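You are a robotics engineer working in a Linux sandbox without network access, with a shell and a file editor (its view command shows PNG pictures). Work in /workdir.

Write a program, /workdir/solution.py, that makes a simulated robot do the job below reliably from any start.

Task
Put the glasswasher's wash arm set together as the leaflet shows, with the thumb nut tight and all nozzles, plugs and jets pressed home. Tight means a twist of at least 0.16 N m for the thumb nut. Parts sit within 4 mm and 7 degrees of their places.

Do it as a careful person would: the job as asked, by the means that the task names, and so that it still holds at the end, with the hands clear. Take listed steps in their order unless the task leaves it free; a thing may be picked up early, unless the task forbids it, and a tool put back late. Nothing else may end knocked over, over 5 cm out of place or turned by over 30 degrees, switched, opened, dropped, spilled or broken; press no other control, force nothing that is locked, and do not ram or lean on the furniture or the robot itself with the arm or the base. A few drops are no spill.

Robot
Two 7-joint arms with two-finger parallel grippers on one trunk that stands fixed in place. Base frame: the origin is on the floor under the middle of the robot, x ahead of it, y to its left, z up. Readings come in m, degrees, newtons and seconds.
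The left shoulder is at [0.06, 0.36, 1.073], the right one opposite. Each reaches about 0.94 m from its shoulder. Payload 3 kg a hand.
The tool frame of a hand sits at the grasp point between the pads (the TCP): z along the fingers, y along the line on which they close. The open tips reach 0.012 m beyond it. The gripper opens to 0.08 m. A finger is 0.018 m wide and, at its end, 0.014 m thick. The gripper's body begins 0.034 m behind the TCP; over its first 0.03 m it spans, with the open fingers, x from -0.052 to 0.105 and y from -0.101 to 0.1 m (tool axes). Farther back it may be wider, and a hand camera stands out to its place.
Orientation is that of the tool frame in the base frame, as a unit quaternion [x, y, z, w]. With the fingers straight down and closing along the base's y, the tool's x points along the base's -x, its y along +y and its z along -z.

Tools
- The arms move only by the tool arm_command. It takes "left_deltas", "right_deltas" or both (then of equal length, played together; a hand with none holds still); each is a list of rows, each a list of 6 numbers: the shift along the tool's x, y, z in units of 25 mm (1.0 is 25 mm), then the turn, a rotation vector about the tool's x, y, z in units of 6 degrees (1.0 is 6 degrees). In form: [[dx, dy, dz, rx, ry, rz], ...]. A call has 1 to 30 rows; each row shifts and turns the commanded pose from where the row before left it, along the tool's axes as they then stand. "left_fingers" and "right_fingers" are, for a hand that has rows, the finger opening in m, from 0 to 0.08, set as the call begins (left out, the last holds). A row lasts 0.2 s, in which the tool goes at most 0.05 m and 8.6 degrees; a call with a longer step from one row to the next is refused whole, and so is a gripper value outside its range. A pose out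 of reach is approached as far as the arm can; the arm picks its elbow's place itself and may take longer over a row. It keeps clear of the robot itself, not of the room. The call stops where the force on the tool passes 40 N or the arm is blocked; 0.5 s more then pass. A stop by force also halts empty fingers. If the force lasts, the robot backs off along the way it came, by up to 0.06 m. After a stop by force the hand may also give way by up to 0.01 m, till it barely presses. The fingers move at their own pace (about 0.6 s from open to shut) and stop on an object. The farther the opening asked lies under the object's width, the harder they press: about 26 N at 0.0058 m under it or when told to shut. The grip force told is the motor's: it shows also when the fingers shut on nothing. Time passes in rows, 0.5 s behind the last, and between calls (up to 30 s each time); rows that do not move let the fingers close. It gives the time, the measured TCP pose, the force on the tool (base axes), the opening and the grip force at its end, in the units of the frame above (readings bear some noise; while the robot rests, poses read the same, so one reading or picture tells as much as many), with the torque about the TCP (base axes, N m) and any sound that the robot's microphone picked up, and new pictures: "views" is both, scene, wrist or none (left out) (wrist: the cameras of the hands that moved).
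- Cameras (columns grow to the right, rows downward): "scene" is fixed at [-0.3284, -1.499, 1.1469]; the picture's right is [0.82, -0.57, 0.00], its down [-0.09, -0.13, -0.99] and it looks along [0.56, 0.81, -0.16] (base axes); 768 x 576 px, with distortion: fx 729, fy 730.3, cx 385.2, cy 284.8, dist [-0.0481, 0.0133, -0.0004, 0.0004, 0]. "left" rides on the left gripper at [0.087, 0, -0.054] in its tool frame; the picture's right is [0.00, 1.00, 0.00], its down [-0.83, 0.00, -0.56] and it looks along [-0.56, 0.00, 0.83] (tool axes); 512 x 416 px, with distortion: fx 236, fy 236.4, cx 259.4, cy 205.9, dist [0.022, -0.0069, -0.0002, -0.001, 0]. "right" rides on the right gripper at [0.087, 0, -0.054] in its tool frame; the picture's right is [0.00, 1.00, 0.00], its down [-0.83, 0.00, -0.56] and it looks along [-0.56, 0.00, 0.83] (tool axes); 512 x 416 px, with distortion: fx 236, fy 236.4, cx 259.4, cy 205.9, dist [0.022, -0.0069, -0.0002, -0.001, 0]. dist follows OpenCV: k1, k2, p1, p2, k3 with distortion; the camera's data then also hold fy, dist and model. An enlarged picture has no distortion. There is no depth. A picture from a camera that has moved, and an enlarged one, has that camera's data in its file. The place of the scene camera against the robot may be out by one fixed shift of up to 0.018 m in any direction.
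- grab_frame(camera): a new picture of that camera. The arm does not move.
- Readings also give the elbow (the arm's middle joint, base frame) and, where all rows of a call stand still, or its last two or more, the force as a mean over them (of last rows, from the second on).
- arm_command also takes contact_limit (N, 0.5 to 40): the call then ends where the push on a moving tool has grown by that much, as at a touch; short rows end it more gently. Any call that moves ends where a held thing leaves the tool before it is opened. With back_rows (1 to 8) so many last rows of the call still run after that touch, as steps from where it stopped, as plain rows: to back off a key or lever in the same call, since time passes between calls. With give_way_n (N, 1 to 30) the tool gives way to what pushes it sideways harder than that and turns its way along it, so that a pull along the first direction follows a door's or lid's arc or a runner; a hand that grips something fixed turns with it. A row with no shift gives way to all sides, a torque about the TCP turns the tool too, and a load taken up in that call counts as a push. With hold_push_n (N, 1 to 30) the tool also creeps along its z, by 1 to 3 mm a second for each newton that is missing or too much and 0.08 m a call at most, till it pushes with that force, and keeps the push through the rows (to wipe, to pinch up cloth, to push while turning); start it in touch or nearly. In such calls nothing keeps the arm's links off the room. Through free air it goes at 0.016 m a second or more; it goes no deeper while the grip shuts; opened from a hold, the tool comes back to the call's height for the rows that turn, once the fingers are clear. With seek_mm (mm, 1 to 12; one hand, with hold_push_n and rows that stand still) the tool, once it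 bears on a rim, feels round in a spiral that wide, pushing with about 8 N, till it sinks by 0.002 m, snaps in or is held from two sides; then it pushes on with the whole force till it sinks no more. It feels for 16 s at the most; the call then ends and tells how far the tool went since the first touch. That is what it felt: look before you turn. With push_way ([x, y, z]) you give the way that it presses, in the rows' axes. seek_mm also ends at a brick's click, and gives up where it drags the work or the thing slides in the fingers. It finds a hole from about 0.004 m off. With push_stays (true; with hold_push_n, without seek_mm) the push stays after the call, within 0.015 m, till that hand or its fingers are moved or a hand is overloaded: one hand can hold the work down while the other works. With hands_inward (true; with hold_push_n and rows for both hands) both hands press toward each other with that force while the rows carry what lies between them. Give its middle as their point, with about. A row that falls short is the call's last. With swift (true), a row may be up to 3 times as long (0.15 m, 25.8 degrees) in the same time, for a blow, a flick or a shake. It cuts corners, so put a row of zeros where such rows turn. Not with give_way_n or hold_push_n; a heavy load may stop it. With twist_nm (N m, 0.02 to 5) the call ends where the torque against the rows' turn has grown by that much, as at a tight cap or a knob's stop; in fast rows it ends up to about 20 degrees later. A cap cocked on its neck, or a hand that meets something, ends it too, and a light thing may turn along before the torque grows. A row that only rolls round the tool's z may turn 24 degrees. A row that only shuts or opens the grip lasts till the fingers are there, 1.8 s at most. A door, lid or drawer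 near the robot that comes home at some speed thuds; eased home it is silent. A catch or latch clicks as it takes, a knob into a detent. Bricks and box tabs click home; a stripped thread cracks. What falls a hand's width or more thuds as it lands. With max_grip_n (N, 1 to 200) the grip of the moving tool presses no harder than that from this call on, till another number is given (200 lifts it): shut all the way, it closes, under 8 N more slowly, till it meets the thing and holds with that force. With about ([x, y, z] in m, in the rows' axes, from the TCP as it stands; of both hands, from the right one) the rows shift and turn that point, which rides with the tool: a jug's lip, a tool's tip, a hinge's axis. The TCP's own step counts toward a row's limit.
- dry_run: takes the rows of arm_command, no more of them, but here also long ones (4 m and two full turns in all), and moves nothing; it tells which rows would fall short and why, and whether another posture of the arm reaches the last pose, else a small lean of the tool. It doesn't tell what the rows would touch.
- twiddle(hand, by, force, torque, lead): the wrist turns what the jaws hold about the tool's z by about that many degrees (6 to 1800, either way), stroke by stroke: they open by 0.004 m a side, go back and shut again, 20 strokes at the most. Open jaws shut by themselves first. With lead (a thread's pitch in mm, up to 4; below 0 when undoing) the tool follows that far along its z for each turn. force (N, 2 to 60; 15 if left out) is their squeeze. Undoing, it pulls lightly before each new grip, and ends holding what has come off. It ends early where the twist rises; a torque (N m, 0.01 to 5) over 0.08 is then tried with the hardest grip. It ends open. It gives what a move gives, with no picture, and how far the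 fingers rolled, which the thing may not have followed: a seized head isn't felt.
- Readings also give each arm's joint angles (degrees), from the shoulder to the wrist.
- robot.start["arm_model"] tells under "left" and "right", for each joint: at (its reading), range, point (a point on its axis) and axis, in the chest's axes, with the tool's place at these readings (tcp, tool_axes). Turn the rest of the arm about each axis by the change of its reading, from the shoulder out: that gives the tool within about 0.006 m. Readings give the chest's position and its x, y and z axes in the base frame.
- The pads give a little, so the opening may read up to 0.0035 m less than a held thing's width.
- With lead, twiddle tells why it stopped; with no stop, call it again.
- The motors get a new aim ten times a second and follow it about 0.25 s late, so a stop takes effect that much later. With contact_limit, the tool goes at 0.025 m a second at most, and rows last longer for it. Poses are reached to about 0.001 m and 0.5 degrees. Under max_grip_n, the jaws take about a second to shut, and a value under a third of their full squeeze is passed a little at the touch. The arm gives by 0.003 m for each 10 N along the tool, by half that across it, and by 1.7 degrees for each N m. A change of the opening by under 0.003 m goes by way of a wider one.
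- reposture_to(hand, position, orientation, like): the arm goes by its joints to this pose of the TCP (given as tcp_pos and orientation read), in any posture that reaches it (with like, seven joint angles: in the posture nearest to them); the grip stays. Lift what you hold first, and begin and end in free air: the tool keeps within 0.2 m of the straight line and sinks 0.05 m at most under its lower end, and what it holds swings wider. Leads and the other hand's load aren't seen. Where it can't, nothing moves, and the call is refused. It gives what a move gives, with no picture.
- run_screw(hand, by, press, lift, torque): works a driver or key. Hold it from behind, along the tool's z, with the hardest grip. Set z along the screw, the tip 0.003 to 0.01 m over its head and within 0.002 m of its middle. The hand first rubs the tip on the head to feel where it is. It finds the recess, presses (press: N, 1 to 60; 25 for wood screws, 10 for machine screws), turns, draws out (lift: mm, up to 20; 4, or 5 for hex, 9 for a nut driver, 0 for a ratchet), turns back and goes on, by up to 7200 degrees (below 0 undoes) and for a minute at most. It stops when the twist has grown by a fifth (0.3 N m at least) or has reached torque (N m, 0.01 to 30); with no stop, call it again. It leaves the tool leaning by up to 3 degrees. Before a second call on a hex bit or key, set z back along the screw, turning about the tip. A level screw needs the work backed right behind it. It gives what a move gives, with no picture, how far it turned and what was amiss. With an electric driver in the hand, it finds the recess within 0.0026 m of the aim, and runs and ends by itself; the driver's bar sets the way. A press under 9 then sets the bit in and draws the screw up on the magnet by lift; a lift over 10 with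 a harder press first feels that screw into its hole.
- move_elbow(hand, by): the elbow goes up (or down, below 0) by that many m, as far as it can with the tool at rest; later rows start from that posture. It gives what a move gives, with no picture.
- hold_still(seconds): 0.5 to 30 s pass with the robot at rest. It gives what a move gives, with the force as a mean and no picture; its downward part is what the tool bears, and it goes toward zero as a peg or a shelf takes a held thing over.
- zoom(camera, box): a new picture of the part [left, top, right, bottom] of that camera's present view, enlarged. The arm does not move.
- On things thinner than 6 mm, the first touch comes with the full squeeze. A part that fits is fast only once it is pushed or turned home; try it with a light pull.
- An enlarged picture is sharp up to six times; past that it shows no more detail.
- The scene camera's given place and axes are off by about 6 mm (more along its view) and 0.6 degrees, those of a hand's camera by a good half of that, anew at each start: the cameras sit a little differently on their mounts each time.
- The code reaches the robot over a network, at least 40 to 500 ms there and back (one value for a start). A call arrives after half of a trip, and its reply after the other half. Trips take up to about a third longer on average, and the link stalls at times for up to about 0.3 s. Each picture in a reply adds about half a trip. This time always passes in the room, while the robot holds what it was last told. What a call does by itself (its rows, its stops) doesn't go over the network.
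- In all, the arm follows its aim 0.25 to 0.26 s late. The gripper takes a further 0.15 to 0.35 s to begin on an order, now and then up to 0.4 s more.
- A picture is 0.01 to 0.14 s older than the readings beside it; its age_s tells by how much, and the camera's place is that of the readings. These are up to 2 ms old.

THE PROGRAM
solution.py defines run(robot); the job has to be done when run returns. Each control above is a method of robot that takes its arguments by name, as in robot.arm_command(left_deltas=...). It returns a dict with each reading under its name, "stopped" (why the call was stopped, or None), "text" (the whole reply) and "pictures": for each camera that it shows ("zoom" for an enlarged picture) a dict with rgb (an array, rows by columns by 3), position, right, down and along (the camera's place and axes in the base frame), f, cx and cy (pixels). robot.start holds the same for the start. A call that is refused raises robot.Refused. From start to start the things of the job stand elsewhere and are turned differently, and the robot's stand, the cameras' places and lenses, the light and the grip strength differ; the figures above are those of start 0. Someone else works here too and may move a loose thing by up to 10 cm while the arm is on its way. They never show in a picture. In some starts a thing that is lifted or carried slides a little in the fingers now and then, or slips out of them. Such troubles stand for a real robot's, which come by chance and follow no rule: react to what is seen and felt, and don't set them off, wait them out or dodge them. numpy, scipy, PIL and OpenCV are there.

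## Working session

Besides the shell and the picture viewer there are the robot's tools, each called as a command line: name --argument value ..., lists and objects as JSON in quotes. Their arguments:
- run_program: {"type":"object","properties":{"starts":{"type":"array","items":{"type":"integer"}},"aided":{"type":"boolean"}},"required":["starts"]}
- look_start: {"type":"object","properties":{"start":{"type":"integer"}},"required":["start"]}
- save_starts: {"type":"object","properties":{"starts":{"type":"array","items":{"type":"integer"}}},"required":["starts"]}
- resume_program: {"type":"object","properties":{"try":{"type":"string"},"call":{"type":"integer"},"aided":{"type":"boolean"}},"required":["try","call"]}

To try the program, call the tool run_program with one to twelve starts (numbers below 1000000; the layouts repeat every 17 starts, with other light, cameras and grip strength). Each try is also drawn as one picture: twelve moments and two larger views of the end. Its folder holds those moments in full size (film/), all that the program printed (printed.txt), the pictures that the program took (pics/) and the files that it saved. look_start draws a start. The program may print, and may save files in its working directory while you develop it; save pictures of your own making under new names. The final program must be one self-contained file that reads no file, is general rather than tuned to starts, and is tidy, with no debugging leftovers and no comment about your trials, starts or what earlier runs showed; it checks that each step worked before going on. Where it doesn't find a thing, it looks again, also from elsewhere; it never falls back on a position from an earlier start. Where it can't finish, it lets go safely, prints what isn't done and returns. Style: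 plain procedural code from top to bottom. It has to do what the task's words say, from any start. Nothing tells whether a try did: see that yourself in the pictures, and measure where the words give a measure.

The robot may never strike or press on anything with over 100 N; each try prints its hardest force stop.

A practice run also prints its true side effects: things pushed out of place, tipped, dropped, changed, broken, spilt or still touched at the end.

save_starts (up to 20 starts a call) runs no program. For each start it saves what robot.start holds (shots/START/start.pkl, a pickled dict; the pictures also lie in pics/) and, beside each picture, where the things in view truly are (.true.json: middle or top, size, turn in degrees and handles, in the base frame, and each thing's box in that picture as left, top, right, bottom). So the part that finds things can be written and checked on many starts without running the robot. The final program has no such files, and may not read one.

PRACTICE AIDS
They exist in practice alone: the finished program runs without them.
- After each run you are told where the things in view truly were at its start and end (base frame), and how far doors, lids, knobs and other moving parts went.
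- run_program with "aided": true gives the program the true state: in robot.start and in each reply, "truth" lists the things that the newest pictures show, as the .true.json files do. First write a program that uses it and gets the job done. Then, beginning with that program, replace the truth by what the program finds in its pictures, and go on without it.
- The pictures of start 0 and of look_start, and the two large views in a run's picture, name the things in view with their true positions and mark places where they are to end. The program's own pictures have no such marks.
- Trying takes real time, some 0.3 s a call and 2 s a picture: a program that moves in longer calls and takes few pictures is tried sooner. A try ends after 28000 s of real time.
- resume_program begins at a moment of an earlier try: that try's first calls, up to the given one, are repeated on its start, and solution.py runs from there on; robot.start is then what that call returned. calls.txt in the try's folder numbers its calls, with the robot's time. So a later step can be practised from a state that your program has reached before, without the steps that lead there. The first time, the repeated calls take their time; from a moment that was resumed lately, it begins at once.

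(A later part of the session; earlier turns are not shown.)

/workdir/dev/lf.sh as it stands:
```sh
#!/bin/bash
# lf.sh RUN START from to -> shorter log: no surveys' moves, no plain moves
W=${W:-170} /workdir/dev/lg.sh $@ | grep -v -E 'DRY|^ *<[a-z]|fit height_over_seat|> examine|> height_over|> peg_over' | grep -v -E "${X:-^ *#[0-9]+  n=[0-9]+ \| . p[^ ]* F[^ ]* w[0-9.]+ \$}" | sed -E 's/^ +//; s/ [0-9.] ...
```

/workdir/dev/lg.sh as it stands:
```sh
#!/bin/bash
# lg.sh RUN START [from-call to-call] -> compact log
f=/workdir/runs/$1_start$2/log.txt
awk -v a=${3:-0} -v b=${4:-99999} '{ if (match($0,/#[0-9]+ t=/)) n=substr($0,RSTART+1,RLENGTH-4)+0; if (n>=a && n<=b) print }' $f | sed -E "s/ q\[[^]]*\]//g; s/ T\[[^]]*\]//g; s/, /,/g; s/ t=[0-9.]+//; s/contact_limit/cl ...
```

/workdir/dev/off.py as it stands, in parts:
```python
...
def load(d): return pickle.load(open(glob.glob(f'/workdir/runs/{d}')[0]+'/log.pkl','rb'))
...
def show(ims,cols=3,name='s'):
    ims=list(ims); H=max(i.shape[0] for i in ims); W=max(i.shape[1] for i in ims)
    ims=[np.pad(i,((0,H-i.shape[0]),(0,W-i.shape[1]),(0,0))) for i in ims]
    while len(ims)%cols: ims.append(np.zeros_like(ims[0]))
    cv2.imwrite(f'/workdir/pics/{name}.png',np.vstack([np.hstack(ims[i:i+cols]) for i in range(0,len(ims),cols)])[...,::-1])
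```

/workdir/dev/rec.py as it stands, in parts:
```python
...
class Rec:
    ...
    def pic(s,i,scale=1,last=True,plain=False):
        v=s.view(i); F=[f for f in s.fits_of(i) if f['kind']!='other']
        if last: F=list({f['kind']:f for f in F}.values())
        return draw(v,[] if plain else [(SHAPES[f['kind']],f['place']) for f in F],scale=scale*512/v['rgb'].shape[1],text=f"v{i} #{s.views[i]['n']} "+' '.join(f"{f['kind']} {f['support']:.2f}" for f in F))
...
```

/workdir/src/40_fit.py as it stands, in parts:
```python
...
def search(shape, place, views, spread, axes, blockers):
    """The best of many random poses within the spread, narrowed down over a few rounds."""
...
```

```bash
cd /workdir; for s in 1 3 5 6 8 13; do echo == $s; W=150 dev/lg.sh 011 $s | awk '/> take/{t=$0} /> slide_on/{p=1; print t; next} p&&/cl=|< height_over|TROUBLE/{print} /< height_over_seat|TROUBLE/{p=0}' | sed -E 's/^ +//; s/> take (left|right) <([a-z ]+) \[[^]]*\]> P[^z]*z\[[^,]*,[^,]*,([^]]*)\].*/\n\2 \3:/; s/ n=[0-9]+//; s/\| [lr] p//; s/ w[0-9.]+//; s/< height_over_seat/rise/; s/ [0-9.]+s$//' | tr '\n' '~' | sed 's/~~/\n/g; s/~/ /g' | cut -c1-330; echo; done
```

```text
== 1
 strainer -0.914: #61  cl=5 [568.1,130.0,803.0] F[0.6,0.3,-0.5]  !! TROUBLE slide_on the strainer is not on the spindle
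strainer -0.809: #128  cl=5 [571.0,127.0,804.6] F[0.0,0.0,-0.2]  !! TROUBLE slide_on the strainer is not on the spindle
strainer -0.809: #209  cl=5 [569.3,123.7,803.4] F[-0.8,0.3,-0.2]  rise -0.0045
ring -0.914: #233  cl=5 [565.5,128.8,836.5] F[0.2,0.5,0.2] TOUCH6 #234  cl=10 [568.0,128.4,829.3] F[1.7,0.5,-2.2] TOUCH5 #235  cl=12 [568.1,128.3,829.0] F[0.1,0.0,-0.4] TOUCH3 #236  cl=12 [568.0,128.3,828.8] F[1.1,0.1,-0.9] TOUCH3 rise 0.0404
ring -0.739: #262  cl=5 [568.3,126.7,828.4] F[0.3,-1.4,-0.7] TOUCH9 #263  cl=10 [568.1,127.0,810.7] F[-1.1,-1.6,-1.8] TOUCH7 #264  cl=12 [568.3,126.9,809.4] F[-3.6,0.4,9.5]  #265  cl=12 [568.3,127.0,808.5] F[-2.7,0.2,7.2]  rise 0.0175
ring -0.914: #287  cl=5 [567.4,127.1,828.6] F[1.0,-0.8,-0.6] TOUCH9 #288  cl=10 [567.2,127.1,807.3] F[3.1,-0.8,3.8]  rise 0.0143
ring -0.809: #310  cl=5 [569.2,124.1,804.8] F[0.3,-0.8,0.0]  rise 0.0008
wash arm -1.0: #333  cl=5 [599.2,95.4,836.6] F[0.4,-0.9,-1.3] TOUCH7 #334  cl=10 [599.9,94.5,798.4] F[0.2,-1.6,-0.1]  rise -0.0001
rinse arm -0.999: #357  cl=5 [549.6,105.4,838.1] F[-0.2,-0.3,-1.1] TOUCH7 #358  cl=10 [548.7,104.4,814.9] F[0.8,-1.2,-1.5] TOUCH8 rise -0.0008
ring -1.0: #380  cl=5 [570.9,125.7,834.0] F[-0.5,0.0,0.1] TOUCH7 #381  cl=10 [570.5,125.5,833.0] F[-0.1,0.5,-0.2] TOUCH4 #382  cl=12 [570.3,124.8,832.2] F[-1.2,1.1,-0.5] TOUCH3 #383  cl=12 [569.9,124.9,826.8] F[-2.9,-1.1,4.3]  rise 0.0001 

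== 3
 strainer -0.914: #61  cl=5 [593.4,62.8,803.6] F[0.3,0.7,-0.1]  rise -0.0004
ring -0.914: #121  cl=5 [594.3,62.0,835.9] F[-0.2,0.8,-0.1] TOUCH6 #122  cl=10 [594.1,61.5,833.6] F[-0.3,-0.2,0.7] TOUCH3 #123  cl=12 [593.6,62.4,828.9] F[-0.9,0.1,-0.3] TOUCH4 #124  cl=12 [593.5,62.4,828.7] F[-0.7,0.0,0.7] TOUCH3 rise 0.0518
ring -0.914: !! TROUBLE slide_on the hub is not where it was
ring -0.913: #337  cl=5 [592.4,64.1,830.0] F[1.4,-0.8,-0.8] TOUCH8 #338  cl=10 [592.4,63.8,804.8] F[0.2,-0.8,-0.4]  rise 0.0083
ring -0.809: #360  cl=5 [594.5,59.6,806.2] F[0.2,-0.7,-0.7]  rise 0.0101
ring -0.809: #382  cl=5 [594.0,60.8,839.1] F[-0.6,-0.3,-0.7] TOUCH7 #383  cl=10 [593.8,60.8,804.9] F[0.2,-0.3,-0.5]  rise 0.0084
ring -0.809: #405  cl=5 [594.6,59.5,835.9] F[-0.9,-0.5,-0.7] TOUCH7 #406  cl=10 [594.7,59.3,823.0] F[-0.7,-0.8,0.6] TOUCH6 #407  cl=12 [594.4,59.5,804.2] F[0.2,0.3,-0.1]  rise 0.0101
ring -0.809: #429  cl=5 [593.7,59.0,837.7] F[-0.2,0.0,-0.1] TOUCH6 #430  cl=10 [594.2,59.0,835.2] F[-0.1,0.4,0.8] TOUCH4 #431  cl=12 [594.3,59.6,831.4] F[-0.9,2.1,0.3] TOUCH4 #432  cl=12 [594.1,59.5,830.6] F[1.1,0.4,-1.4] TOUCH3 rise 0.0416
ring -0.914: #454  cl=5 [594.4,63.8,837.1] F[1.1,-0.8,-0.5] TOUCH6 #455  cl=10 [593.4,63.8,805.0] F[0.0,1.0,-1.4]  rise 0.0078
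ring -0.809: #477  cl=5 [595.0,61.4,840.6] F[0.3,-0.7,1.6] TOUCH7 #478  cl=10 [594.7,60.9,839.3] F[-0.2,-0.5,0.3] TOUCH3 #479  cl=12 [594.1,60.6,804.3] F[-1.0,2.0,1.9]  rise 0.0103 

== 5
 strainer -0.914: #62  cl=5 [553.5,-72.5,806.1] F[-1.0,0.4,0.0]  rise -0.0004
ring -0.914: #85  cl=5 [553.5,-59.6,836.2] F[-0.4,0.8,1.2] TOUCH6 #86  cl=10 [553.5,-59.6,836.0] F[0.2,0.2,-0.1] TOUCH3 #87  cl=12 [553.7,-59.6,835.8] F[0.8,0.3,0.4] TOUCH3 #88  cl=12 [553.8,-59.5,835.2] F[-0.5,-0.4,-0.1] TOUCH3 !! TROUBLE slide_on the ring caught on the spindle
ring -0.915: #141  cl=5 [554.9,-64.3,830.0] F[-0.6,0.1,0.0] TOUCH7 #142  cl=10 [554.9,-64.1,805.1] F[0.2,0.2,-0.3]  rise -0.0016
wash arm -0.991: !! TROUBLE slide_on the left hand was stopped on its way (out of reach)
wash arm -1.0: !! TROUBLE slide_on the left hand was stopped on its way (out of reach)
wash arm -1.0: !! TROUBLE slide_on the left hand was stopped on its way (out of reach)
wash arm -1.0: !! TROUBLE slide_on the left hand was stopped on its way (out of reach) 

== 6
 strainer -0.914: #61  cl=5 [565.1,65.8,803.6] F[-0.4,0.2,0.4]  rise -0.0002
ring -0.914: #83  cl=5 [564.5,64.4,808.1] F[-1.2,1.0,0.6] TOUCH12 #84  cl=10 [564.5,64.7,804.8] F[0.4,-0.1,-0.3]  rise -0.0001
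wash arm -0.998: #107  cl=5 [591.3,36.4,826.4] F[1.5,0.2,-1.8] TOUCH10 #108  cl=10 [592.5,36.2,799.9] F[-2.6,1.6,1.3]  rise 0.0001
rinse arm -0.996: #168  cl=5 [543.8,42.1,834.7] F[0.3,0.1,-2.0] TOUCH6 #169  cl=10 [544.2,42.0,833.7] F[-0.8,-0.1,-2.1] TOUCH3 #170  cl=12 [544.3,42.1,832.0] F[-0.8,-0.4,0.3] TOUCH4 #171  cl=12 [544.1,41.3,826.5] F[-0.8,-0.7,-2.4] TOUCH5 rise 0.0124
rinse arm -1.0: #209  cl=5 [586.3,85.2,834.2] F[0.0,0.0,-2.0] TOUCH7 #210  cl=10 [586.7,85.9,830.7] F[-0.9,-0.2,-2.2] TOUCH4 #211  cl=12 [586.0,85.6,820.5] F[-0.7,0.0,0.1] TOUCH6 #212  cl=12 [586.0,85.6,820.1] F[-0.7,0.8,-0.9] TOUCH4 rise -0.0
ring -1.0: #235  cl=5 [566.2,67.0,830.4] F[0.3,-0.3,0.0] TOUCH7 #236  cl=10 [565.7,66.4,827.1] F[0.1,0.3,0.4] TOUCH3 #237  cl=12 [565.4,66.3,826.6] F[-0.1,0.3,-0.2] TOUCH3 #238  cl=12 [564.8,65.6,825.1] F[-0.2,-0.2,5.6]  rise 0.0005 

== 8
 strainer -0.914: #88  cl=5 [564.9,74.9,805.0] F[-0.6,0.3,0.1]  rise 0.0002
ring -0.914: #111  cl=5 [564.2,71.5,830.7] F[0.6,0.3,-0.2] TOUCH8 #112  cl=10 [564.9,71.6,805.2] F[0.1,2.7,0.3]  rise -0.0001
wash arm -0.979: #136  cl=5 [595.0,45.2,836.4] F[-0.3,0.6,-1.2] TOUCH7 #137  cl=10 [594.7,44.8,799.5] F[-2.7,4.3,1.7]  rise 0.0002
rinse arm -1.0: #174  cl=5 [542.2,51.7,823.9] F[0.8,-0.4,-2.0] TOUCH10 #175  cl=10 [542.6,51.9,815.6] F[0.6,-1.2,0.6]  rise -0.0004
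ring -1.0: #197  cl=5 [565.7,74.6,826.2] F[-1.3,-2.2,1.0]  rise 0.0004 

== 13
 strainer -0.914: #61  cl=5 [607.5,98.5,801.8] F[-0.3,-0.7,0.3]  rise 0.0003
ring -0.914: #83  cl=5 [606.7,99.6,804.1] F[-0.7,-0.7,-0.3]  rise 0.0002
wash arm -0.976: #106  cl=5 [635.6,69.8,832.1] F[0.7,0.0,-1.0] TOUCH7 #107  cl=10 [635.0,70.7,819.9] F[1.0,3.2,-2.5] TOUCH6 #108  cl=12 [635.2,70.5,819.1] F[0.9,2.2,-1.8] TOUCH3 #109  cl=12 [635.3,70.5,819.0] F[0.8,3.0,-1.0] TOUCH3 rise 0.0003 
```

```bash
cd /workdir; grep -n "> height_over_seat" runs/011_start3/log.txt | sed 's/P\[.*\] *y[-0-9.]*//' | awk '{printf "%s %s; ",$4,$NF}'; echo; grep -A8 "> height_over_seat ring" runs/011_start3/log.txt | sed -n 11,30p | cut -c1-110; cd dev; python3 rec.py 011 3 28,31,32,33,58,73,74,75,76 3 0.9 plain
```

```text
strainer v18; ring v32; ring v78; ring v84; ring v90; ring v96; ring v102; ring v108; ring v114; 
  > height_over_seat ring P[593.4, 61.8, 774.3]z[0.0, 0.0, 1.0]y-0.0 v78
   fit height_over_seat ring v[78] s=0.60 d[0.4, 0.5, 0.3] r[-0.4, -0.3, 0.0] err[0.8, 0.4, 0.6]
   fit height_over_seat ring v[78] s=0.84 d[0.1, 0.9, 1.9] r[-0.4, -0.0, 0.0] err[0.6, -0.3, 0.2]
   fit height_over_seat ring v[78] s=0.84 d[0.0, 1.2, -3.7] r[-0.3, 0.0, 0.0] err[0.5, 0.1, 0.6]
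   fit height_over_seat ring v[78] s=0.44 d[0.1, 0.9, -2.2] r[0.1, 0.0, -0.0] err[0.6, -0.3, 8.1]
   fit height_over_seat ring v[78] s=0.14 d[0.2, 0.2, -1.3] r[-0.2, 0.0, -0.0] err[0.6, -1.0, 15.0]
   fit height_over_seat ring v[78] s=0.14 d[0.5, -0.1, 1.0] r[0.2, 0.3, 0.0] err[1.0, -1.3, 23.3]
   fit height_over_seat ring v[78] s=0.07 d[0.3, -0.5, 2.7] r[0.3, 0.2, -0.0] err?
   fit height_over_seat ring v[78] s=0.16 d[0.1, 0.2, -0.3] r[0.2, 0.2, -0.0] err?
--
  > height_over_seat ring P[593.4, 61.8, 774.3]z[0.0, 0.0, 1.0]y-0.0 v84
   fit height_over_seat ring v[84] s=0.61 d[0.5, 0.4, 1.4] r[0.8, 0.6, 0.0] err[1.0, -0.9, 1.7]
   fit height_over_seat ring v[84] s=0.81 d[0.2, 1.0, 2.7] r[0.4, 0.5, 0.0] err[0.7, -0.2, 1.0]
   fit height_over_seat ring v[84] s=0.83 d[0.2, 1.2, -1.9] r[0.5, 0.4, 0.0] err[0.7, -0.0, 2.4]
   fit height_over_seat ring v[84] s=0.52 d[0.1, 1.2, -1.2] r[-1.6, -0.1, 0.0] err[0.5, 0.2, 9.1]
   fit height_over_seat ring v[84] s=0.48 d[-0.5, 2.0, -2.3] r[-0.9, 0.3, 0.0] err[-0.1, 0.9, 14.0]
   fit height_over_seat ring v[84] s=0.43 d[-0.5, 2.1, -1.2] r[-0.1, -0.3, -0.0] err[-0.1, 0.9, 21.1]
   fit height_over_seat ring v[84] s=0.28 d[-0.4, 2.3, -0.7] r[-0.1, -0.2, -0.0] err[0.0, 1.1, 27.6]
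   fit height_over_seat ring v[84] s=0.22 d[1.0, 1.0, -1.1] r[-0.3, 0.3, -0.0] err?
--
```

View /workdir/pics/s.png

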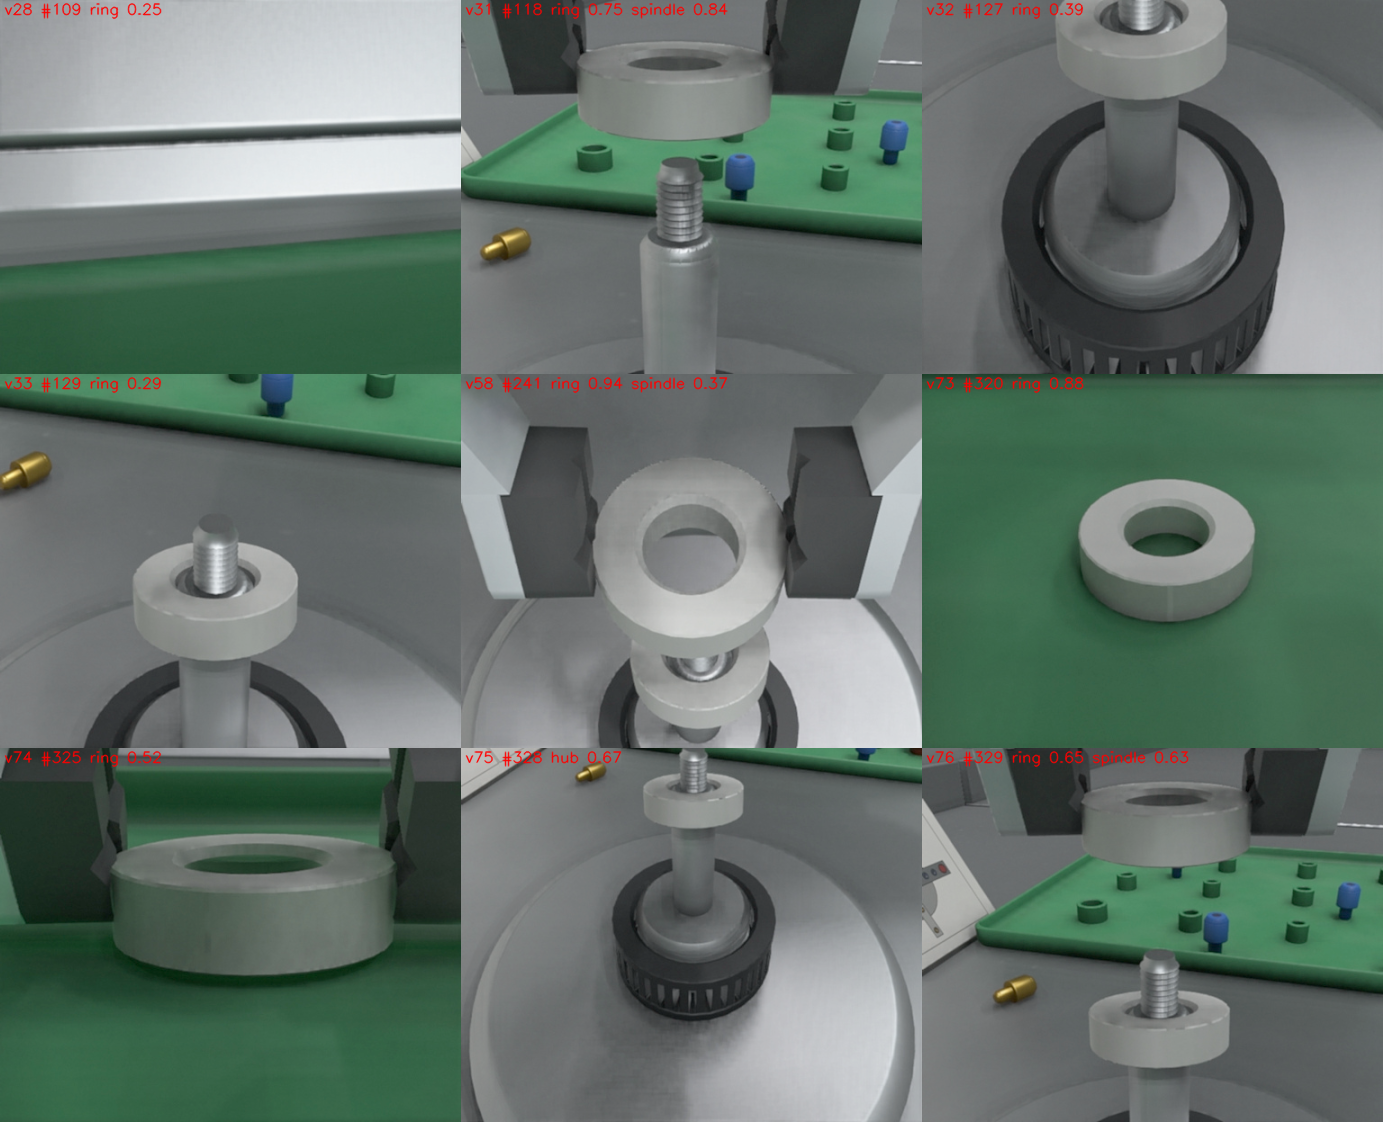

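```bash
cd /workdir/dev; cat > tr.py <<'E'
from rec import *
# tr.py RUN START name from to : truth changes
R=Rec(sys.argv[1],sys.argv[2]); last=None
for i,v in R.views.items():
    if int(sys.argv[4])<=v['n']<=int(sys.argv[5]) and v['truth']:
        t=[(x['centre'],x['tilt']) for x in v['truth'] if sys.argv[3] in x['name'] and (len(sys.argv)<7 or x['centre'][2]>float(sys.argv[6]))]
        if t!=last: print(f"v{i}#{v['n']}",str(t).replace('0.','.').replace(' ',''),end='; ')
        last=t
print()
E
python3 tr.py 011 3 ring 100 400 .76; python3 tr.py 011 1 ring 200 400 .76;python3 tr.py 011 1 strainer 50 330 .7; python3 tr.py 011 5 ring 70 150 .76; python3 tr.py 011 6 "rinse arm" 150 215 .76; python3 tr.py 011 1 hub 50 400
```

```text
v25#100 []; v29#112 [([.594,.063,.86],3)]; v31#118 [([.594,.062,.846],2)]; v32#127 [([.593,.062,.817],13)]; v57#240 [([.595,.063,.858],1),([.593,.062,.817],13)]; v59#253 [([.593,.062,.817],13)]; v75#328 [([.592,.063,.86],2),([.593,.062,.817],13)]; v77#334 [([.593,.063,.846],3),([.593,.062,.817],13)]; v78#341 [([.593,.063,.786],0),([.593,.062,.778],0)]; v80#348 [([.593,.063,.786],1),([.593,.062,.778],0)]; v81#351 [([.594,.062,.861],1),([.593,.063,.778],0)]; v83#357 [([.594,.062,.847],1),([.593,.063,.778],0)]; v84#363 [([.593,.063,.786],0),([.593,.063,.778],0)]; v86#370 [([.594,.063,.786],0),([.593,.063,.778],0)]; v87#373 [([.594,.062,.859],1),([.593,.063,.778],0)]; v89#379 [([.594,.062,.847],1),([.593,.063,.778],0)]; v90#386 [([.593,.063,.786],0),([.593,.063,.778],0)]; v92#393 [([.594,.063,.786],0),([.593,.063,.778],0)]; v93#396 [([.593,.062,.86],1),([.593,.063,.778],0)]; 
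v53#200 []; v60#224 [([.57,.127,.857],0)]; v62#230 [([.568,.126,.845],0)]; v63#239 [([.569,.125,.818],19)]; v68#253 [([.569,.126,.86],1)]; v70#259 [([.569,.125,.846],0)]; v71#268 [([.569,.124,.795],8)]; v74#278 [([.57,.125,.861],0)]; v76#284 [([.569,.125,.847],0)]; v77#291 [([.569,.124,.792],4)]; v80#301 [([.568,.126,.86],3)]; v82#307 [([.568,.128,.846],3)]; v83#313 [([.569,.124,.778],0)]; v100#371 [([.569,.124,.778],0),([.569,.126,.863],0)]; v102#377 [([.569,.124,.778],0),([.57,.125,.847],0)]; v103#386 [([.569,.124,.778],0),([.569,.124,.816],0)]; 
v15#52 [([.527,.114,.864],0)]; v16#53 [([.527,.115,.864],0)]; v17#58 [([.57,.127,.85],0)]; v18#64 [([.569,.128,.773],17)]; v33#119 [([.534,.101,.876],12)]; v35#125 [([.574,.123,.863],12)]; v36#131 [([.571,.12,.773],25)]; v52#197 [([.572,.121,.774],25)]; v53#200 [([.525,.116,.876],24)]; v55#206 [([.569,.126,.863],24)]; v56#212 [([.568,.131,.774],29)]; v71#268 [([.569,.13,.776],17)]; v73#275 [([.569,.129,.776],17)]; v74#278 [([.57,.129,.774],26)]; v77#291 [([.57,.127,.773],19)]; v79#298 [([.569,.123,.762],0)]; 
v20#73 []; v21#76 [([.558,-.068,.858],2)]; v22#77 [([.559,-.067,.858],2)]; v23#82 [([.555,-.063,.846],2)]; v24#100 []; v32#132 [([.554,-.067,.858],0)]; v33#133 [([.554,-.066,.858],0)]; v34#138 [([.555,-.064,.845],0)]; v35#145 [([.555,-.066,.778],0)]; 
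v41#150 []; v44#159 [([.532,.095,.862],1)]; v46#165 [([.565,.064,.848],1)]; v47#174 [([.564,.062,.822],18)]; v51#191 []; v54#200 [([.536,.097,.86],1)]; v56#206 [([.563,.065,.848],0)]; v57#215 [([.564,.064,.805],0)]; 
v15#52 [([.571,.126,.787],0)]; v33#119 [([.569,.124,.787],0)]; 
```

```bash
cd /workdir; sed -n '196,216p' runs/011_start5/log.txt | grep -v '^ *<[a-z]' | sed -E 's/T\[[^]]*\]//; s/^ +//' | cut -c1-330 | tail -12; echo; dev/lf.sh 011 14 40 90 | head -24 | cut -c1-150; cd dev; python3 - <<'E'
from rec import *
ims=[]
R=Rec('011',14); ims+=[R.pic(i,.9,plain=True) for i in (13,14,21)]
R=Rec('011',13); print([ (f['who'],f['ids'],round(f['support'],2)) for f in R.fits if f['who']=='inspect_side'])
ids=sorted({i for f in R.fits if f['who']=='inspect_side' for i in f['ids']}); ims+=[R.pic(i,.9,plain=True) for i in ids[:2]]
R=Rec('011',5); ims+=[R.pic(max(R.views)-0,.9,plain=True)]
show(ims,3)
E
```

```text
#150 t=269.5  n=6 contact_limit=5 | l p[638.5, 441.3, 766.6] F[0.3, -0.3, 0.3]  w43.3 g0.0 q[121, -54, -131, 114, -52, 41, 42] 
> examine <wash arm [599.5, 425.2, 749.4]> (v36, v37)
fit examine wash arm v[36, 37] s=0.93 d[-0.1, 0.1, 0.3] r[-0.1, 0.1, -0.0] err[-0.7, 0.1, -0.5]
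< examine True 0.4s
#152 t=272.2  n=1 fingers=0.0 | l p[638.5, 441.3, 766.7] F[-0.3, 0.9, 0.1]  w32.1 g32.7 q[121, -54, -131, 113, -52, 41, 41] 
fit take wash arm v[38] s=0.92 d[-0.4, -0.4, -0.1] r[-0.2, -0.2, 0.1] err[0.1, 0.0, -0.6]
#154 t=274.4  n=4 | l p[639.5, 441.1, 801.4] F[-0.1, 0.4, -2.3]  w32.1 g33.1 q[118, -51, -127, 115, -49, 43, 40] 
< best_spin ((1.0894, <hub [556.7, -67.8, 740.4]>, P[556.7, -67.8, 782.4]z[0.0, 0.0, 1.0]y-45.0), 0) 0.0s
> slide_on left <hub [556.7, -67.8, 740.4]> P[556.7, -67.8, 782.4]z[0.0, 0.0, 1.0]y-45.0
#155 t=278.4  n=17 | l p[562.8, -76.0, 897.1] F[-0.4, 0.1, -0.7]  w32.1 g33.0 q[164, -86, -90, 94, -85, 90, 39]  left hand out of reach, approached as far as the arm can: row 14 (row 14: joint 1 at its end (1 is at the shoulder); short by 0.017 m and 2.0 degrees)
!! TROUBLE slide_on the left hand was stopped on its way (out of reach)
> withdraw

fit measure_hub hub v[11,12] s=0.48 d[3.3,0.7,0] r[0,0,0] err[0.1,-1.2,0.3]
< best_spin ((2.2261,left,P[574.8,311.1,770.9]z[0.288,-0.288,-0.914]y135.0),0)
> take left <strainer [575.6,310.3,744.3]> P[574.8,311.1,770.9]z[0.288,-0.288,-0.914]y135.0
#43  n=11 fingers=0.0686 | l p[575.0,310.4,827.5] F[-0.3,-1.0,0.2] w68.3 
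ex strainer v[13] s=0.86 d[0.6,-1.7,0] r[0,0,0] err[0.3,-0.4,0.3]
ex strainer v[13] s=0.92 d[-0.1,0.1,0.3] r[-0.3,-0.3,0] err[0.2,-0.3,0.6]
< examine True
#47  n=6 cl=5 | l p[575.3,309.1,771.1] F[0,0.7,-0.3] w68.3 
#48  n=1 fingers=0.0 | l p[575.3,309.1,771.2] F[0,-0.4,-0.8] w0.1 
fit take strainer v[14] s=0.36 d[0.1,-0.2,0.1] r[0.6,-0.1,0] err?
#50  n=2 fingers=0.0111 | l p[575.3,309.1,771.2] F[1.4,0.4,0] w11.1 
!! TROUBLE take the fingers did not get hold of the strainer
> withdraw
#52  n=6 cl=12 | l p[573.9,310.1,880.6] F[-0.3,-0.5,0] w11.1 
> survey
< recognise None
> add_part strainer 1
> measure_hub
fit measure_hub hub v[19,20] s=0.52 d[-0.1,0,0] r[0,0,0] err[0,-1.2,0.3]
< best_spin ((2.2523,left,P[524.3,322.1,770.9]z[0.393,-0.105,-0.914]y165.0),0)
> take left <strainer [525.5,321.8,744.3]> P[524.3,322.1,770.9]z[0.393,-0.105,-0.914]y165.0
#80  n=9 fingers=0.0686 | l p[523.7,324.2,827.7] F[-0.2,-0.2,0.7] w68.4 
ex strainer v[21] s=0.80 d[0.3,-1.0,0] r[0,0,0] err[-0.1,-0.3,0.3]
ex strainer v[21] s=0.88 d[-0.3,0.1,0.3] r[-0.2,-0.3,0] err[-0.5,-0.2,0.6]
[('inspect_side', [32, 33], 0.85), ('inspect_side', [32, 33], 0.89), ('inspect_side', [32, 33], 0.57), ('inspect_side', [32, 33], 0.65)]
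```

View /workdir/pics/s.png

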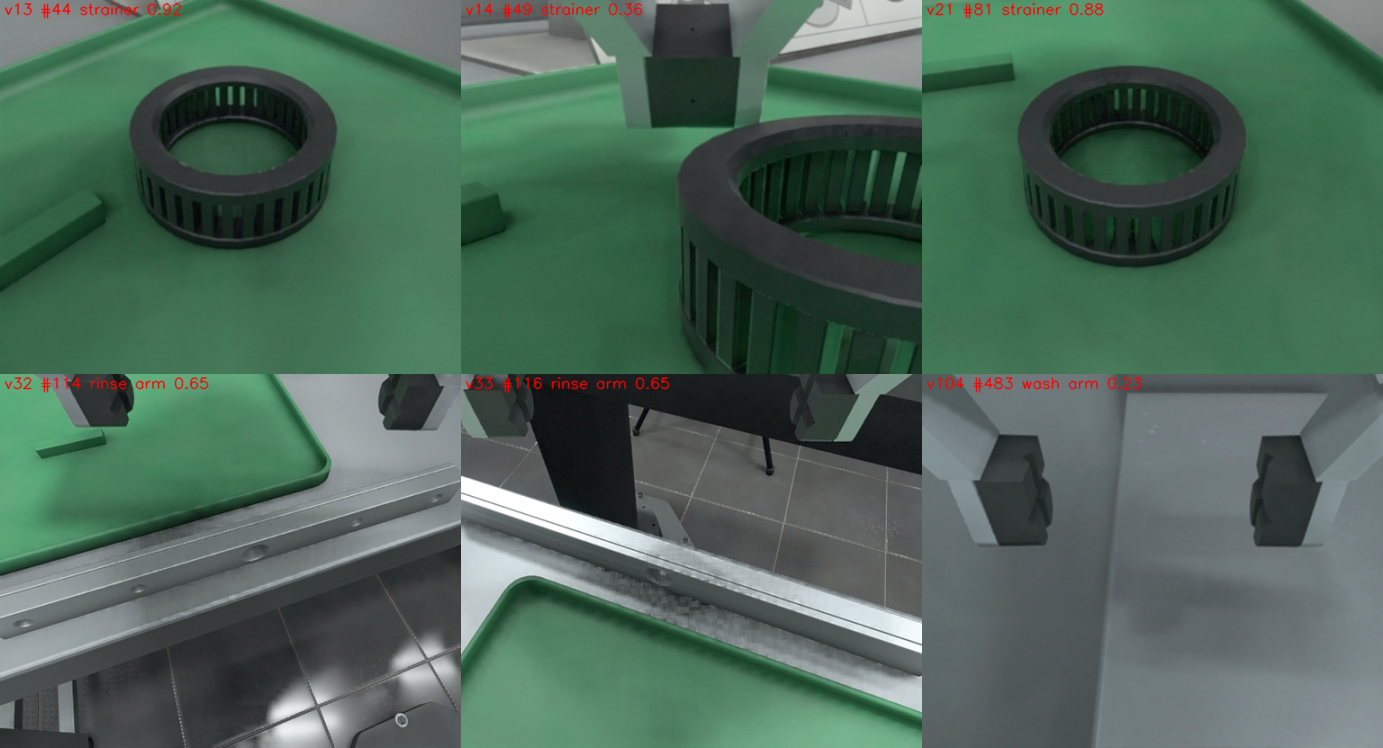

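```bash
cd /workdir; python3 - <<'E'
import re
for s in (1,3,5,6,8,13,14):
    last={}; out=[]
    for l in open(f'runs/011_start{s}/log.txt'):
        m=re.search(r'#(\d+) t=.*?\| ([lr]) p\[([^]]*)\].*?q\[([^]]*)\]',l)
        if not m: continue
        q=[int(x) for x in m[4].split(',')]; h=m[2]
        if h not in last or abs(q[2]-last[h][2])>35:
            out.append(f"#{m[1]}{h} {[round(float(x)) for x in m[3].split(',')]} {q[:3]}".replace(', ',',')); last[h]=q
    print(s,len(out),' '.join(out[:14]))
E
python3 - <<'E'
import pickle
d=pickle.load(open('/workdir/shots/0/start.pkl','rb'))
print(d['arm_model']['left'])
E
```

```text
1 20 #1l [477,276,1111] [4,-23,6] #7r [360,-271,1161] [13,-46,3] #43l [421,351,825] [99,38,-78] #97l [327,470,1069] [113,62,-142] #101l [568,125,837] [92,56,-62] #103l [328,470,1069] [114,62,-143] #107l [566,124,835] [92,55,-61] #109l [327,468,1069] [115,61,-144] #135l [569,444,1150] [80,22,-100] #157l [570,129,909] [74,23,-50] #164l [488,398,1151] [107,34,-125] #187l [568,126,909] [74,23,-50] #366l [363,240,755] [41,19,-5] #395l [567,126,884] [86,37,-63]
3 11 #1l [625,223,1040] [8,7,6] #7r [360,-270,1161] [10,-46,5] #51l [550,52,881] [-22,29,50] #77l [592,305,1151] [-95,-18,91] #97r [596,-304,1155] [37,3,-32] #99l [594,61,908] [-113,-29,140] #130l [622,394,1152] [-115,-32,94] #153l [594,62,910] [-108,-32,133] #160l [540,349,1152] [-83,-33,69] #188l [611,72,1153] [-102,-38,105] #623l [328,470,1069] [-56,-56,29]
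5 28 #1l [668,168,1018] [12,18,6] #7r [359,-271,1164] [11,-46,4] #42r [556,-69,911] [-10,22,41] #106l [544,202,1152] [48,-4,-30] #118r [557,-70,911] [-87,-40,112] #123l [531,202,815] [140,-33,-137] #155l [563,-76,897] [164,-86,-90] #177r [549,-60,1154] [-33,20,73] #183l [328,470,1069] [47,-84,-50] #188r [330,-473,1068] [-145,72,134] #189l [596,200,814] [129,-67,-108] #205l [491,248,1153] [98,-47,-63] #233l [596,199,816] [129,-68,-107] #250r [580,-379,1153] [-88,25,98]
6 13 #1l [547,285,1109] [5,-11,4] #7r [360,-270,1164] [13,-46,3] #51l [526,51,883] [-21,24,50] #69l [410,138,756] [35,31,6] #73l [566,67,874] [-28,34,52] #149l [718,368,823] [-12,37,12] #158l [511,74,871] [-19,26,50] #279l [565,65,910] [22,19,8] #460r [377,-151,820] [73,9,-42] #468r [654,-37,859] [-12,50,46] #567r [327,-465,1068] [-20,-50,-2] #682l [331,470,1072] [23,-62,-38] #986r [592,-50,871] [-38,54,62]
8 11 #1l [543,228,1011] [8,-4,7] #7r [359,-271,1161] [5,-46,9] #78l [520,64,882] [-18,21,48] #201l [329,472,1072] [-145,72,134] #213l [491,174,825] [-53,49,71] #244l [566,74,877] [6,24,24] #635l [573,92,1152] [-28,18,63] #656l [330,471,1069] [-20,-49,-2] #676l [650,156,868] [-34,55,52] #829l [628,407,1150] [-15,8,12] #976l [481,-6,868] [102,34,-54]
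13 9 #1l [615,223,1088] [9,3,4] #7r [358,-269,1163] [13,-46,3] #43l [453,104,820] [-24,27,45] #115l [361,281,845] [16,-8,-1] #199l [605,99,911] [66,28,-42] #228l [531,405,1151] [113,17,-124] #255l [517,314,1152] [86,-37,-65] #278l [606,98,911] [141,-60,-102] #282l [326,464,1070] [42,-78,-48]
14 15 #1l [532,205,1012] [13,-5,5] #7r [359,-270,1163] [6,-46,8] #43l [575,310,828] [-43,28,43] #76l [546,24,910] [-101,-28,133] #83l [520,395,1154] [-84,-35,64] #106l [546,24,910] [-96,-30,128] #113l [439,351,1153] [-67,-48,51] #136l [547,24,910] [-95,-32,126] #143l [529,330,1153] [-84,-41,67] #166l [546,25,912] [-93,-33,124] #173l [478,408,1153] [-83,-45,58] #196l [545,22,912] [-91,-34,122] #203l [463,311,1152] [-72,-51,57] #226l [546,24,910] [-90,-36,121]
{'at': [32.35, -17.42, 7.77, 131.54, 2.55, 65.75, 38.75], 'range': [[-164.0, 164.0], [-99.0, 99.0], [-164.0, 164.0], [6.0, 174.0], [-164.0, 164.0], [-33.0, 179.0], [-209.0, 119.0]], 'point': [[0.06, 0.36, 0.0], [0.06, 0.36, 0.0], [-0.0199, 0.4106, 0.3015], [0.04, 0.3595, 0.326], [0.3373, 0.1164, 0.2434], [0.3373, 0.1164, 0.2434], [0.4059, 0.0614, 0.1364]], 'axis': [[0.0, 0.0, -1.0], [0.535, 0.8448, 0.0], [0.2529, -0.1602, -0.9541], [0.6392, 0.768, 0.0405], [-0.7113, 0.5703, 0.4108], [0.6255, 0.7802, 0.0], [0.0001, 0.0, 1.0]], 'slides': [False, False, False, False, False, False, False], 'tcp': [0.4059, 0.0614, 0.0364], 'tool_axes': [[-1.0, -0.0005, 0.0001], [-0.0005, 1.0, 0.0], [-0.0001, 0.0, -1.0]]}
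```

```bash
cd /workdir; cat > dev/pegs.py <<'E'
import re,sys,glob
run=sys.argv[1]
for s in sys.argv[2:]:
    print('==',s); out=''; on=False; lastz=''
    for l in open(f'/workdir/runs/{run}_start{s}/log.txt'):
        t=l.strip()
        if t.startswith('> take'): lastz=re.search(r'<(\w+)',t)[1]+' '+t.split()[2][0]+' '+re.search(r'z\[[^,]*, [^,]*, ([^]]*)\]',t)[1]
        if t.startswith(('> insert','> press_home')): print(out) if out else 0; out=(lastz if 'insert' in t else 'PRESS')+':'; on=True; k=0; first=True
        if not on: continue
        m=re.match(r'#(\d+)',t)
        if m and first: out+=f' #{m[1]}'; first=False
        if t.startswith('< peg_over_hole'):
            k+=1; f=[round(float(x)*1000,1) for x in re.findall(r'\[([^]]*)\]',t)[2].split(',')]
            if k%2==0: out+=' '+str(f).replace(' ','')
        if 'hold_push_n=1' in t: out+=' P'
        if 'heard: snap' in t: out+=' SNAP'
        if t.startswith('< peg_height'): out+=f" h{float(t.split()[2])*1000:.1f}"; on=False
        if 'TROUBLE' in t: out+=' '+t[11:]; on=False
    print(out)
E
python3 dev/pegs.py 011 1 6 8 | cut -c1-260
```

```text
== 1
nozzle r -0.978: #435 [0.2,-0.2,-3.8] P SNAP h-0.1
nozzle l -0.978: #460 [0.2,-0.2,-4.3] P SNAP h0.2
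nozzle r -0.978: #498 [0.8,-0.4,-2.8] P SNAP h0.1
nozzle r -1.0: #522 [0.8,-0.2,-4.9] P SNAP h-0.9
nozzle r -1.0: #546 [0.7,2.6,-0.3] [0.0,-0.1,-4.3] P SNAP h-0.2
nozzle r -1.0: #581 [-1.6,-0.3,-3.3] P P SNAP h-0.6
plug r -0.978: #608 [0.5,-2.2,-0.3] [0.5,-6.1,-0.1] [-0.9,3.2,0.0] [0.5,0.1,-3.6] P SNAP h-0.2
plug r -0.891: #859 [-0.0,0.1,-6.8] P SNAP h1.7
jet l -1.0: #884 [-3.0,-1.3,0.1] [-2.5,-0.9,0.2] [-0.3,-0.8,-3.1] P SNAP h-1.2
jet l -1.0: #930 [-0.9,0.0,-3.6] P SNAP h0.3
jet r -1.0: #955 [-0.5,-0.1,-3.2] P SNAP h0.3
jet r -0.978: #979 [0.6,-1.2,0.4] [1.6,-3.7,1.1]
== 6
nozzle l -0.978: #289 [-1.2,-0.0,-4.3] P SNAP h1.5
nozzle r -0.978: #314 [-2.4,1.3,-0.4] [0.7,-0.6,-8.0] P SNAP h-0.1
nozzle r -0.978: #349 [0.6,0.1,-4.7] P SNAP h-0.7
nozzle r -0.978: #373 [-1.1,1.3,-1.0] [0.2,0.2,-4.9] P SNAP h-0.0
nozzle r -1.0: #408 [-0.4,-1.4,-1.2] [0.3,0.5,-4.9] P SNAP h-0.7
nozzle r -1.0: #443 [0.4,-0.0,-5.0] P P SNAP h-0.3
plug r -0.978: #468 [-0.9,-3.0,-0.3] [0.5,-4.6,-5.4] [0.7,-0.3,-0.5] P P [-2.8,1.2,-0.7] [3.6,1.7,-0.1] [-1.6,1.0,-0.8] insert the plug did not go into its hole
plug r -1.0: #581 [1.2,-4.3,-0.9] [1.1,-2.9,-1.0] [1.5,-2.5,-1.0] [-1.5,1.3,-1.4] [3.0,0.9,-0.9] [-2.6,2.4,-1.5] insert the plug did not go into its hole
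plug r -1.0: #691 [0.7,-0.1,-3.8] P P SNAP h-0.7
plug r -0.978: #716 [-0.5,-3.4,-1.3] [-0.6,-3.4,-2.1] [0.8,0.1,-5.8] P SNAP h1.0
jet r -1.0: #762 [-0.5,-0.3,-2.4] P SNAP h-0.4
jet r -1.0: #786 [1.3,-0.3,-3.8] P SNAP h-0.6
jet r -1.0: #810 [-0.1,4.7,-1.2] [-0.8,0.2,-3.4] P SNAP h0.7
jet r -0.707: #857 [1.1,2.4,-3.0] P P [1.4,2.4,-3.0] P P [0.8,-0.4,-0.2] [1.5,2.0,-0.0] [1.4,-2.7,0.1] [0.4,2.3,-0.1] insert the jet did not go into its hole
jet r -0.707: #986 [0.0,0.5,-6.3] P SNAP h-0.0
== 8
nozzle l -0.978: #260 [0.6,0.1,-5.1] P SNAP h0.1
nozzle r -0.978: #285 [0.8,0.3,-4.7] P SNAP h0.0
nozzle r -1.0: #309 [0.3,0.1,-5.2] P SNAP h-0.8
nozzle r -1.0: #333 [1.9,0.8,-0.5] [-0.4,0.1,-4.7] P SNAP h-0.9
nozzle r -1.0: #368 [-0.1,-4.0,-0.9] [-0.1,0.1,-4.7] P SNAP h0.0
nozzle r -0.891: #403 [-0.6,0.7,-2.1] P P [0.8,1.4,-6.9] P SNAP h1.6
plug r -1.0: #441 [3.0,-0.0,-0.5] [1.9,0.0,-4.6] P P SNAP h-0.5
plug r -1.0: #477 [0.6,-0.2,-4.7] P SNAP h-0.3
jet r -1.0: #501 [0.5,-0.3,-2.2] P SNAP h0.6
jet r -0.978: #525 peg_over_hole the rinse arm is not where it was
jet l -0.978: #586 [-0.7,-0.1,-3.7] P SNAP h1.6
jet r -0.682: #611 [-0.0,-2.5,-8.6] P P peg_height the jet is not where it was
jet l -0.707: #676 [-2.2,0.1,-0.0] [-1.2,-2.6,-6.6] P P peg_height the jet is not where it was
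jet l -0.891: #753 [0.1,8.4,-4.6] [0.9,4.3,-3.0] [-1.0,-3.7,-3.0] [1.8,1.3,-3.6] P P [-1.8,-5.5,-3.8] [2.6,1.1,-5.0] P P peg_height the jet is not where it was
jet l -0.707: #864 [-1.2,-3.0,0.1] [-0.1,-5.5,0.2] [-2.7,6.6,-3.8] [0.0,1.0,-0.5] [-2.7,0.8,-2.0] P P [1.3,0.4,0.0] insert the jet did not go into its hole
jet l -0.707: #976 [1.4,-3.2,-3.2] [1.0,-7.2,-3.1]
```

```bash
cd /workdir; f(){ W=175 dev/lg.sh 011 $1 $2 $3 | grep -v -E 'DRY|> peg_over|^ *ih' | sed -E 's/^ +//; s/ [0-9.]+s$//; s/P\[[^]]*\]//; s/-0\.0([],])/0\1/g'; }; f 6 581 606;  f 1 608 632
```

```text
#581  n=10 | r p[634.2,-49.2,856.8] F[0.3,0.0,-1.0] w20.8 
fa wash arm v[145] s=0.81 d[-0.9,0.5,0] r[-0.4,-0.3,-0.8] err[0.3,-0.1,0.2]
#583  n=2 | r p[631.9,-48.4,838.6] F[0.0,0.4,0.1] w20.8 
#584  n=2 | r p[635.3,-47.9,834.8] F[-0.1,0.1,0.7] w20.8 
#585  n=2 | r p[636.7,-47.2,831.8] F[0.1,-0.3,0.4] w20.8 
#586  n=2 | r p[636.4,-47.5,827.6] F[0.0,0.3,-0.4] w20.8 
fa wash arm v[146] s=0.77 d[-0.8,0.9,0.0] r[-0.2,-0.1,-0.1] err[0.4,0.3,0.2]
< peg_over_hole (z[-0.002,0.003,1.0]y123.7,[-0.0005,0.0013,0.0035],[-0.0755,0.0418,0.0784])
#588  n=2 | r p[638.0,-46.7,826.8] F[-0.3,-0.1,-0.5] w20.8 
#589  n=14 cl=3 | r p[637.4,-46.5,816.3] F[-0.3,-0.5,1.4] w21.1 TOUCH9
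#590  n=9 hold_push_n=4  | r p[637.0,-46.3,815.2] F[0.3,-0.3,2.4] w21.1 
fa wash arm v[147] s=0.87 d[-0.8,0.9,0] r[2.7,1.9,-2.2] err[0.8,-0.4,-0.8]
< peg_over_hole (z[0.033,-0.047,0.998]y121.5,[0.0012,-0.0043,-0.0009],[-0.0709,0.0339,0.0779])
#592  n=6 | r p[636.7,-46.8,841.1] F[1.1,1.5,-0.3] w21.1 
fa wash arm v[148] s=0.79 d[-1.0,0.3,0] r[-0.2,-0.2,0.1] err[0.1,-0.3,0.2]
#594  n=2 | r p[632.9,-50.4,836.7] F[0.5,0.7,-0.1] w21.1 
#595  n=2 | r p[632.0,-51.4,833.8] F[-0.7,0.0,-0.6] w21.1 
#596  n=2 | r p[632.2,-51.4,830.5] F[-0.4,-0.2,-0.1] w21.1 
#597  n=2 | r p[632.5,-51.2,825.2] F[0.4,0.0,-0.4] w21.1 
fa wash arm v[149] s=0.80 d[-0.8,1.1,0.0] r[-0.2,-0.1,-0.3] err[0.4,0.4,0.2]
< peg_over_hole (z[-0.002,0.004,1.0]y121.3,[-0.0011,0.0014,0.0011],[-0.0768,0.0414,0.0757])
#599  n=2 | r p[632.1,-49.2,824.5] F[0.0,0.4,-0.9] w21.1 
#600  n=14 cl=3 | r p[631.8,-49.9,816.8] F[-0.3,-0.3,2.0] w20.8 TOUCH9
#601  n=9 hold_push_n=4  | r p[632.4,-49.2,815.6] F[0.6,0.3,3.1] w20.8 
fa wash arm v[150] s=0.85 d[-0.9,0.9,0] r[2.6,1.8,-1.5] err[-0.2,-0.4,-0.9]
< peg_over_hole (z[0.031,-0.045,0.999]y119.8,[0.0011,-0.0029,-0.001],[-0.0712,0.0356,0.0777])
#603  n=6 | r p[631.4,-51.0,841.5] F[-0.5,-0.3,0.1] w20.8 
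fa wash arm v[151] s=0.81 d[-1.0,0.3,0] r[-0.2,-0.2,-0.2] err[0.2,-0.3,0.2]
#605  n=2 | r p[627.5,-51.9,837.3] F[0.0,0.5,1.1] w20.8 
#606  n=2 | r p[628.4,-52.0,833.0] F[0.1,0.1,-0.4] w20.8 
#608  n=12 | r p[658.6,24.4,861.6] F[-0.1,0.0,-0.1] w20.1 
fa wash arm v[155] s=0.77 d[0.1,-0.1,0.0] r[0.3,0.3,-0.4] err[0.2,-0.3,0.4]
#610  n=2 | r p[658.7,22.1,841.9] F[-0.7,0.0,-0.4] w20.1 
#611  n=2 | r p[657.5,22.6,838.4] F[-0.6,-0.1,0.6] w20.1 
#612  n=2 | r p[658.0,23.0,834.1] F[-0.2,-0.1,0.0] w20.1 
#613  n=2 | r p[657.4,23.5,830.2] F[0.6,0.0,0.2] w20.1 
fa wash arm v[156] s=0.91 d[0.1,-0.5,0.0] r[0.2,0.2,0.1] err[0.1,-0.7,0.4]
< peg_over_hole (z[0.004,-0.004,1.0]y-49.0,[0.0014,-0.0003,0.0044],[0.1083,0.0013,0.0705])
#615  n=2 | r p[656.6,23.4,828.7] F[0.2,0.1,-1.0] w20.1 
#616  n=14 cl=3 | r p[657.2,23.9,820.1] F[0.5,0.0,0.4] w20.1 TOUCH9
#617  n=9 hold_push_n=4  | r p[657.8,24.2,819.0] F[0.2,0.5,3.2] w20.1 
fa wash arm v[157] s=0.92 d[-0.2,-0.2,0.0] r[2.6,1.9,1.1] err[1.2,-1.0,-0.6]
< peg_over_hole (z[0.034,-0.046,0.998]y-47.9,[0.0005,-0.0022,-0.0003],[0.1043,-0.001,0.0706])
#619  n=6 | r p[657.0,23.0,843.7] F[0.1,-0.8,-0.1] w20.1 
fa wash arm v[158] s=0.93 d[0.1,0.1,0] r[0.2,0.2,-0.7] err[1.2,-0.2,0.4]
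#621  n=2 | r p[658.0,24.2,839.9] F[-0.2,0.2,0.2] w20.1 
#622  n=2 | r p[657.9,24.4,836.1] F[-0.3,0.1,-0.4] w20.1 
#623  n=2 | r p[658.1,23.0,831.6] F[-0.4,-1.0,0.0] w20.1 
#624  n=2 | r p[658.1,24.3,826.8] F[-0.1,0.3,-0.9] w20.1 
fa wash arm v[159] s=0.93 d[-0.1,0,0] r[0.1,0.1,0.1] err[0.9,-0.2,0.4]
< peg_over_hole (z[0.001,-0.002,1.0]y-48.6,[0.0012,-0.0005,0.0008],[0.1087,0.0016,0.0659])
#626  n=2 | r p[658.1,24.3,827.0] F[0.2,-0.5,-0.1] w20.1 
#627  n=14 cl=3 | r p[657.2,23.1,820.3] F[0.1,-1.0,1.2] w20.1 TOUCH7
#628  n=9 hold_push_n=4  | r p[657.3,23.7,819.0] F[0.1,0.2,3.3] w20.1 
fa wash arm v[160] s=0.93 d[0,0,0.0] r[2.5,2.1,2.1] err[0.5,-0.8,-0.6]
< peg_over_hole (z[0.037,-0.043,0.998]y-46.4,[0.0005,-0.0061,-0.0001],[0.1039,-0.0085,0.0713])
#630  n=6 | r p[657.7,23.6,844.1] F[0.8,0.5,-0.7] w20.1 
fa wash arm v[161] s=0.79 d[0.1,0.1,0] r[0.1,0.2,-0.2] err[1.2,-0.1,0.4]
#632  n=2 | r p[661.2,27.3,839.0] F[-0.1,0.4,-0.3] w20.1 
```

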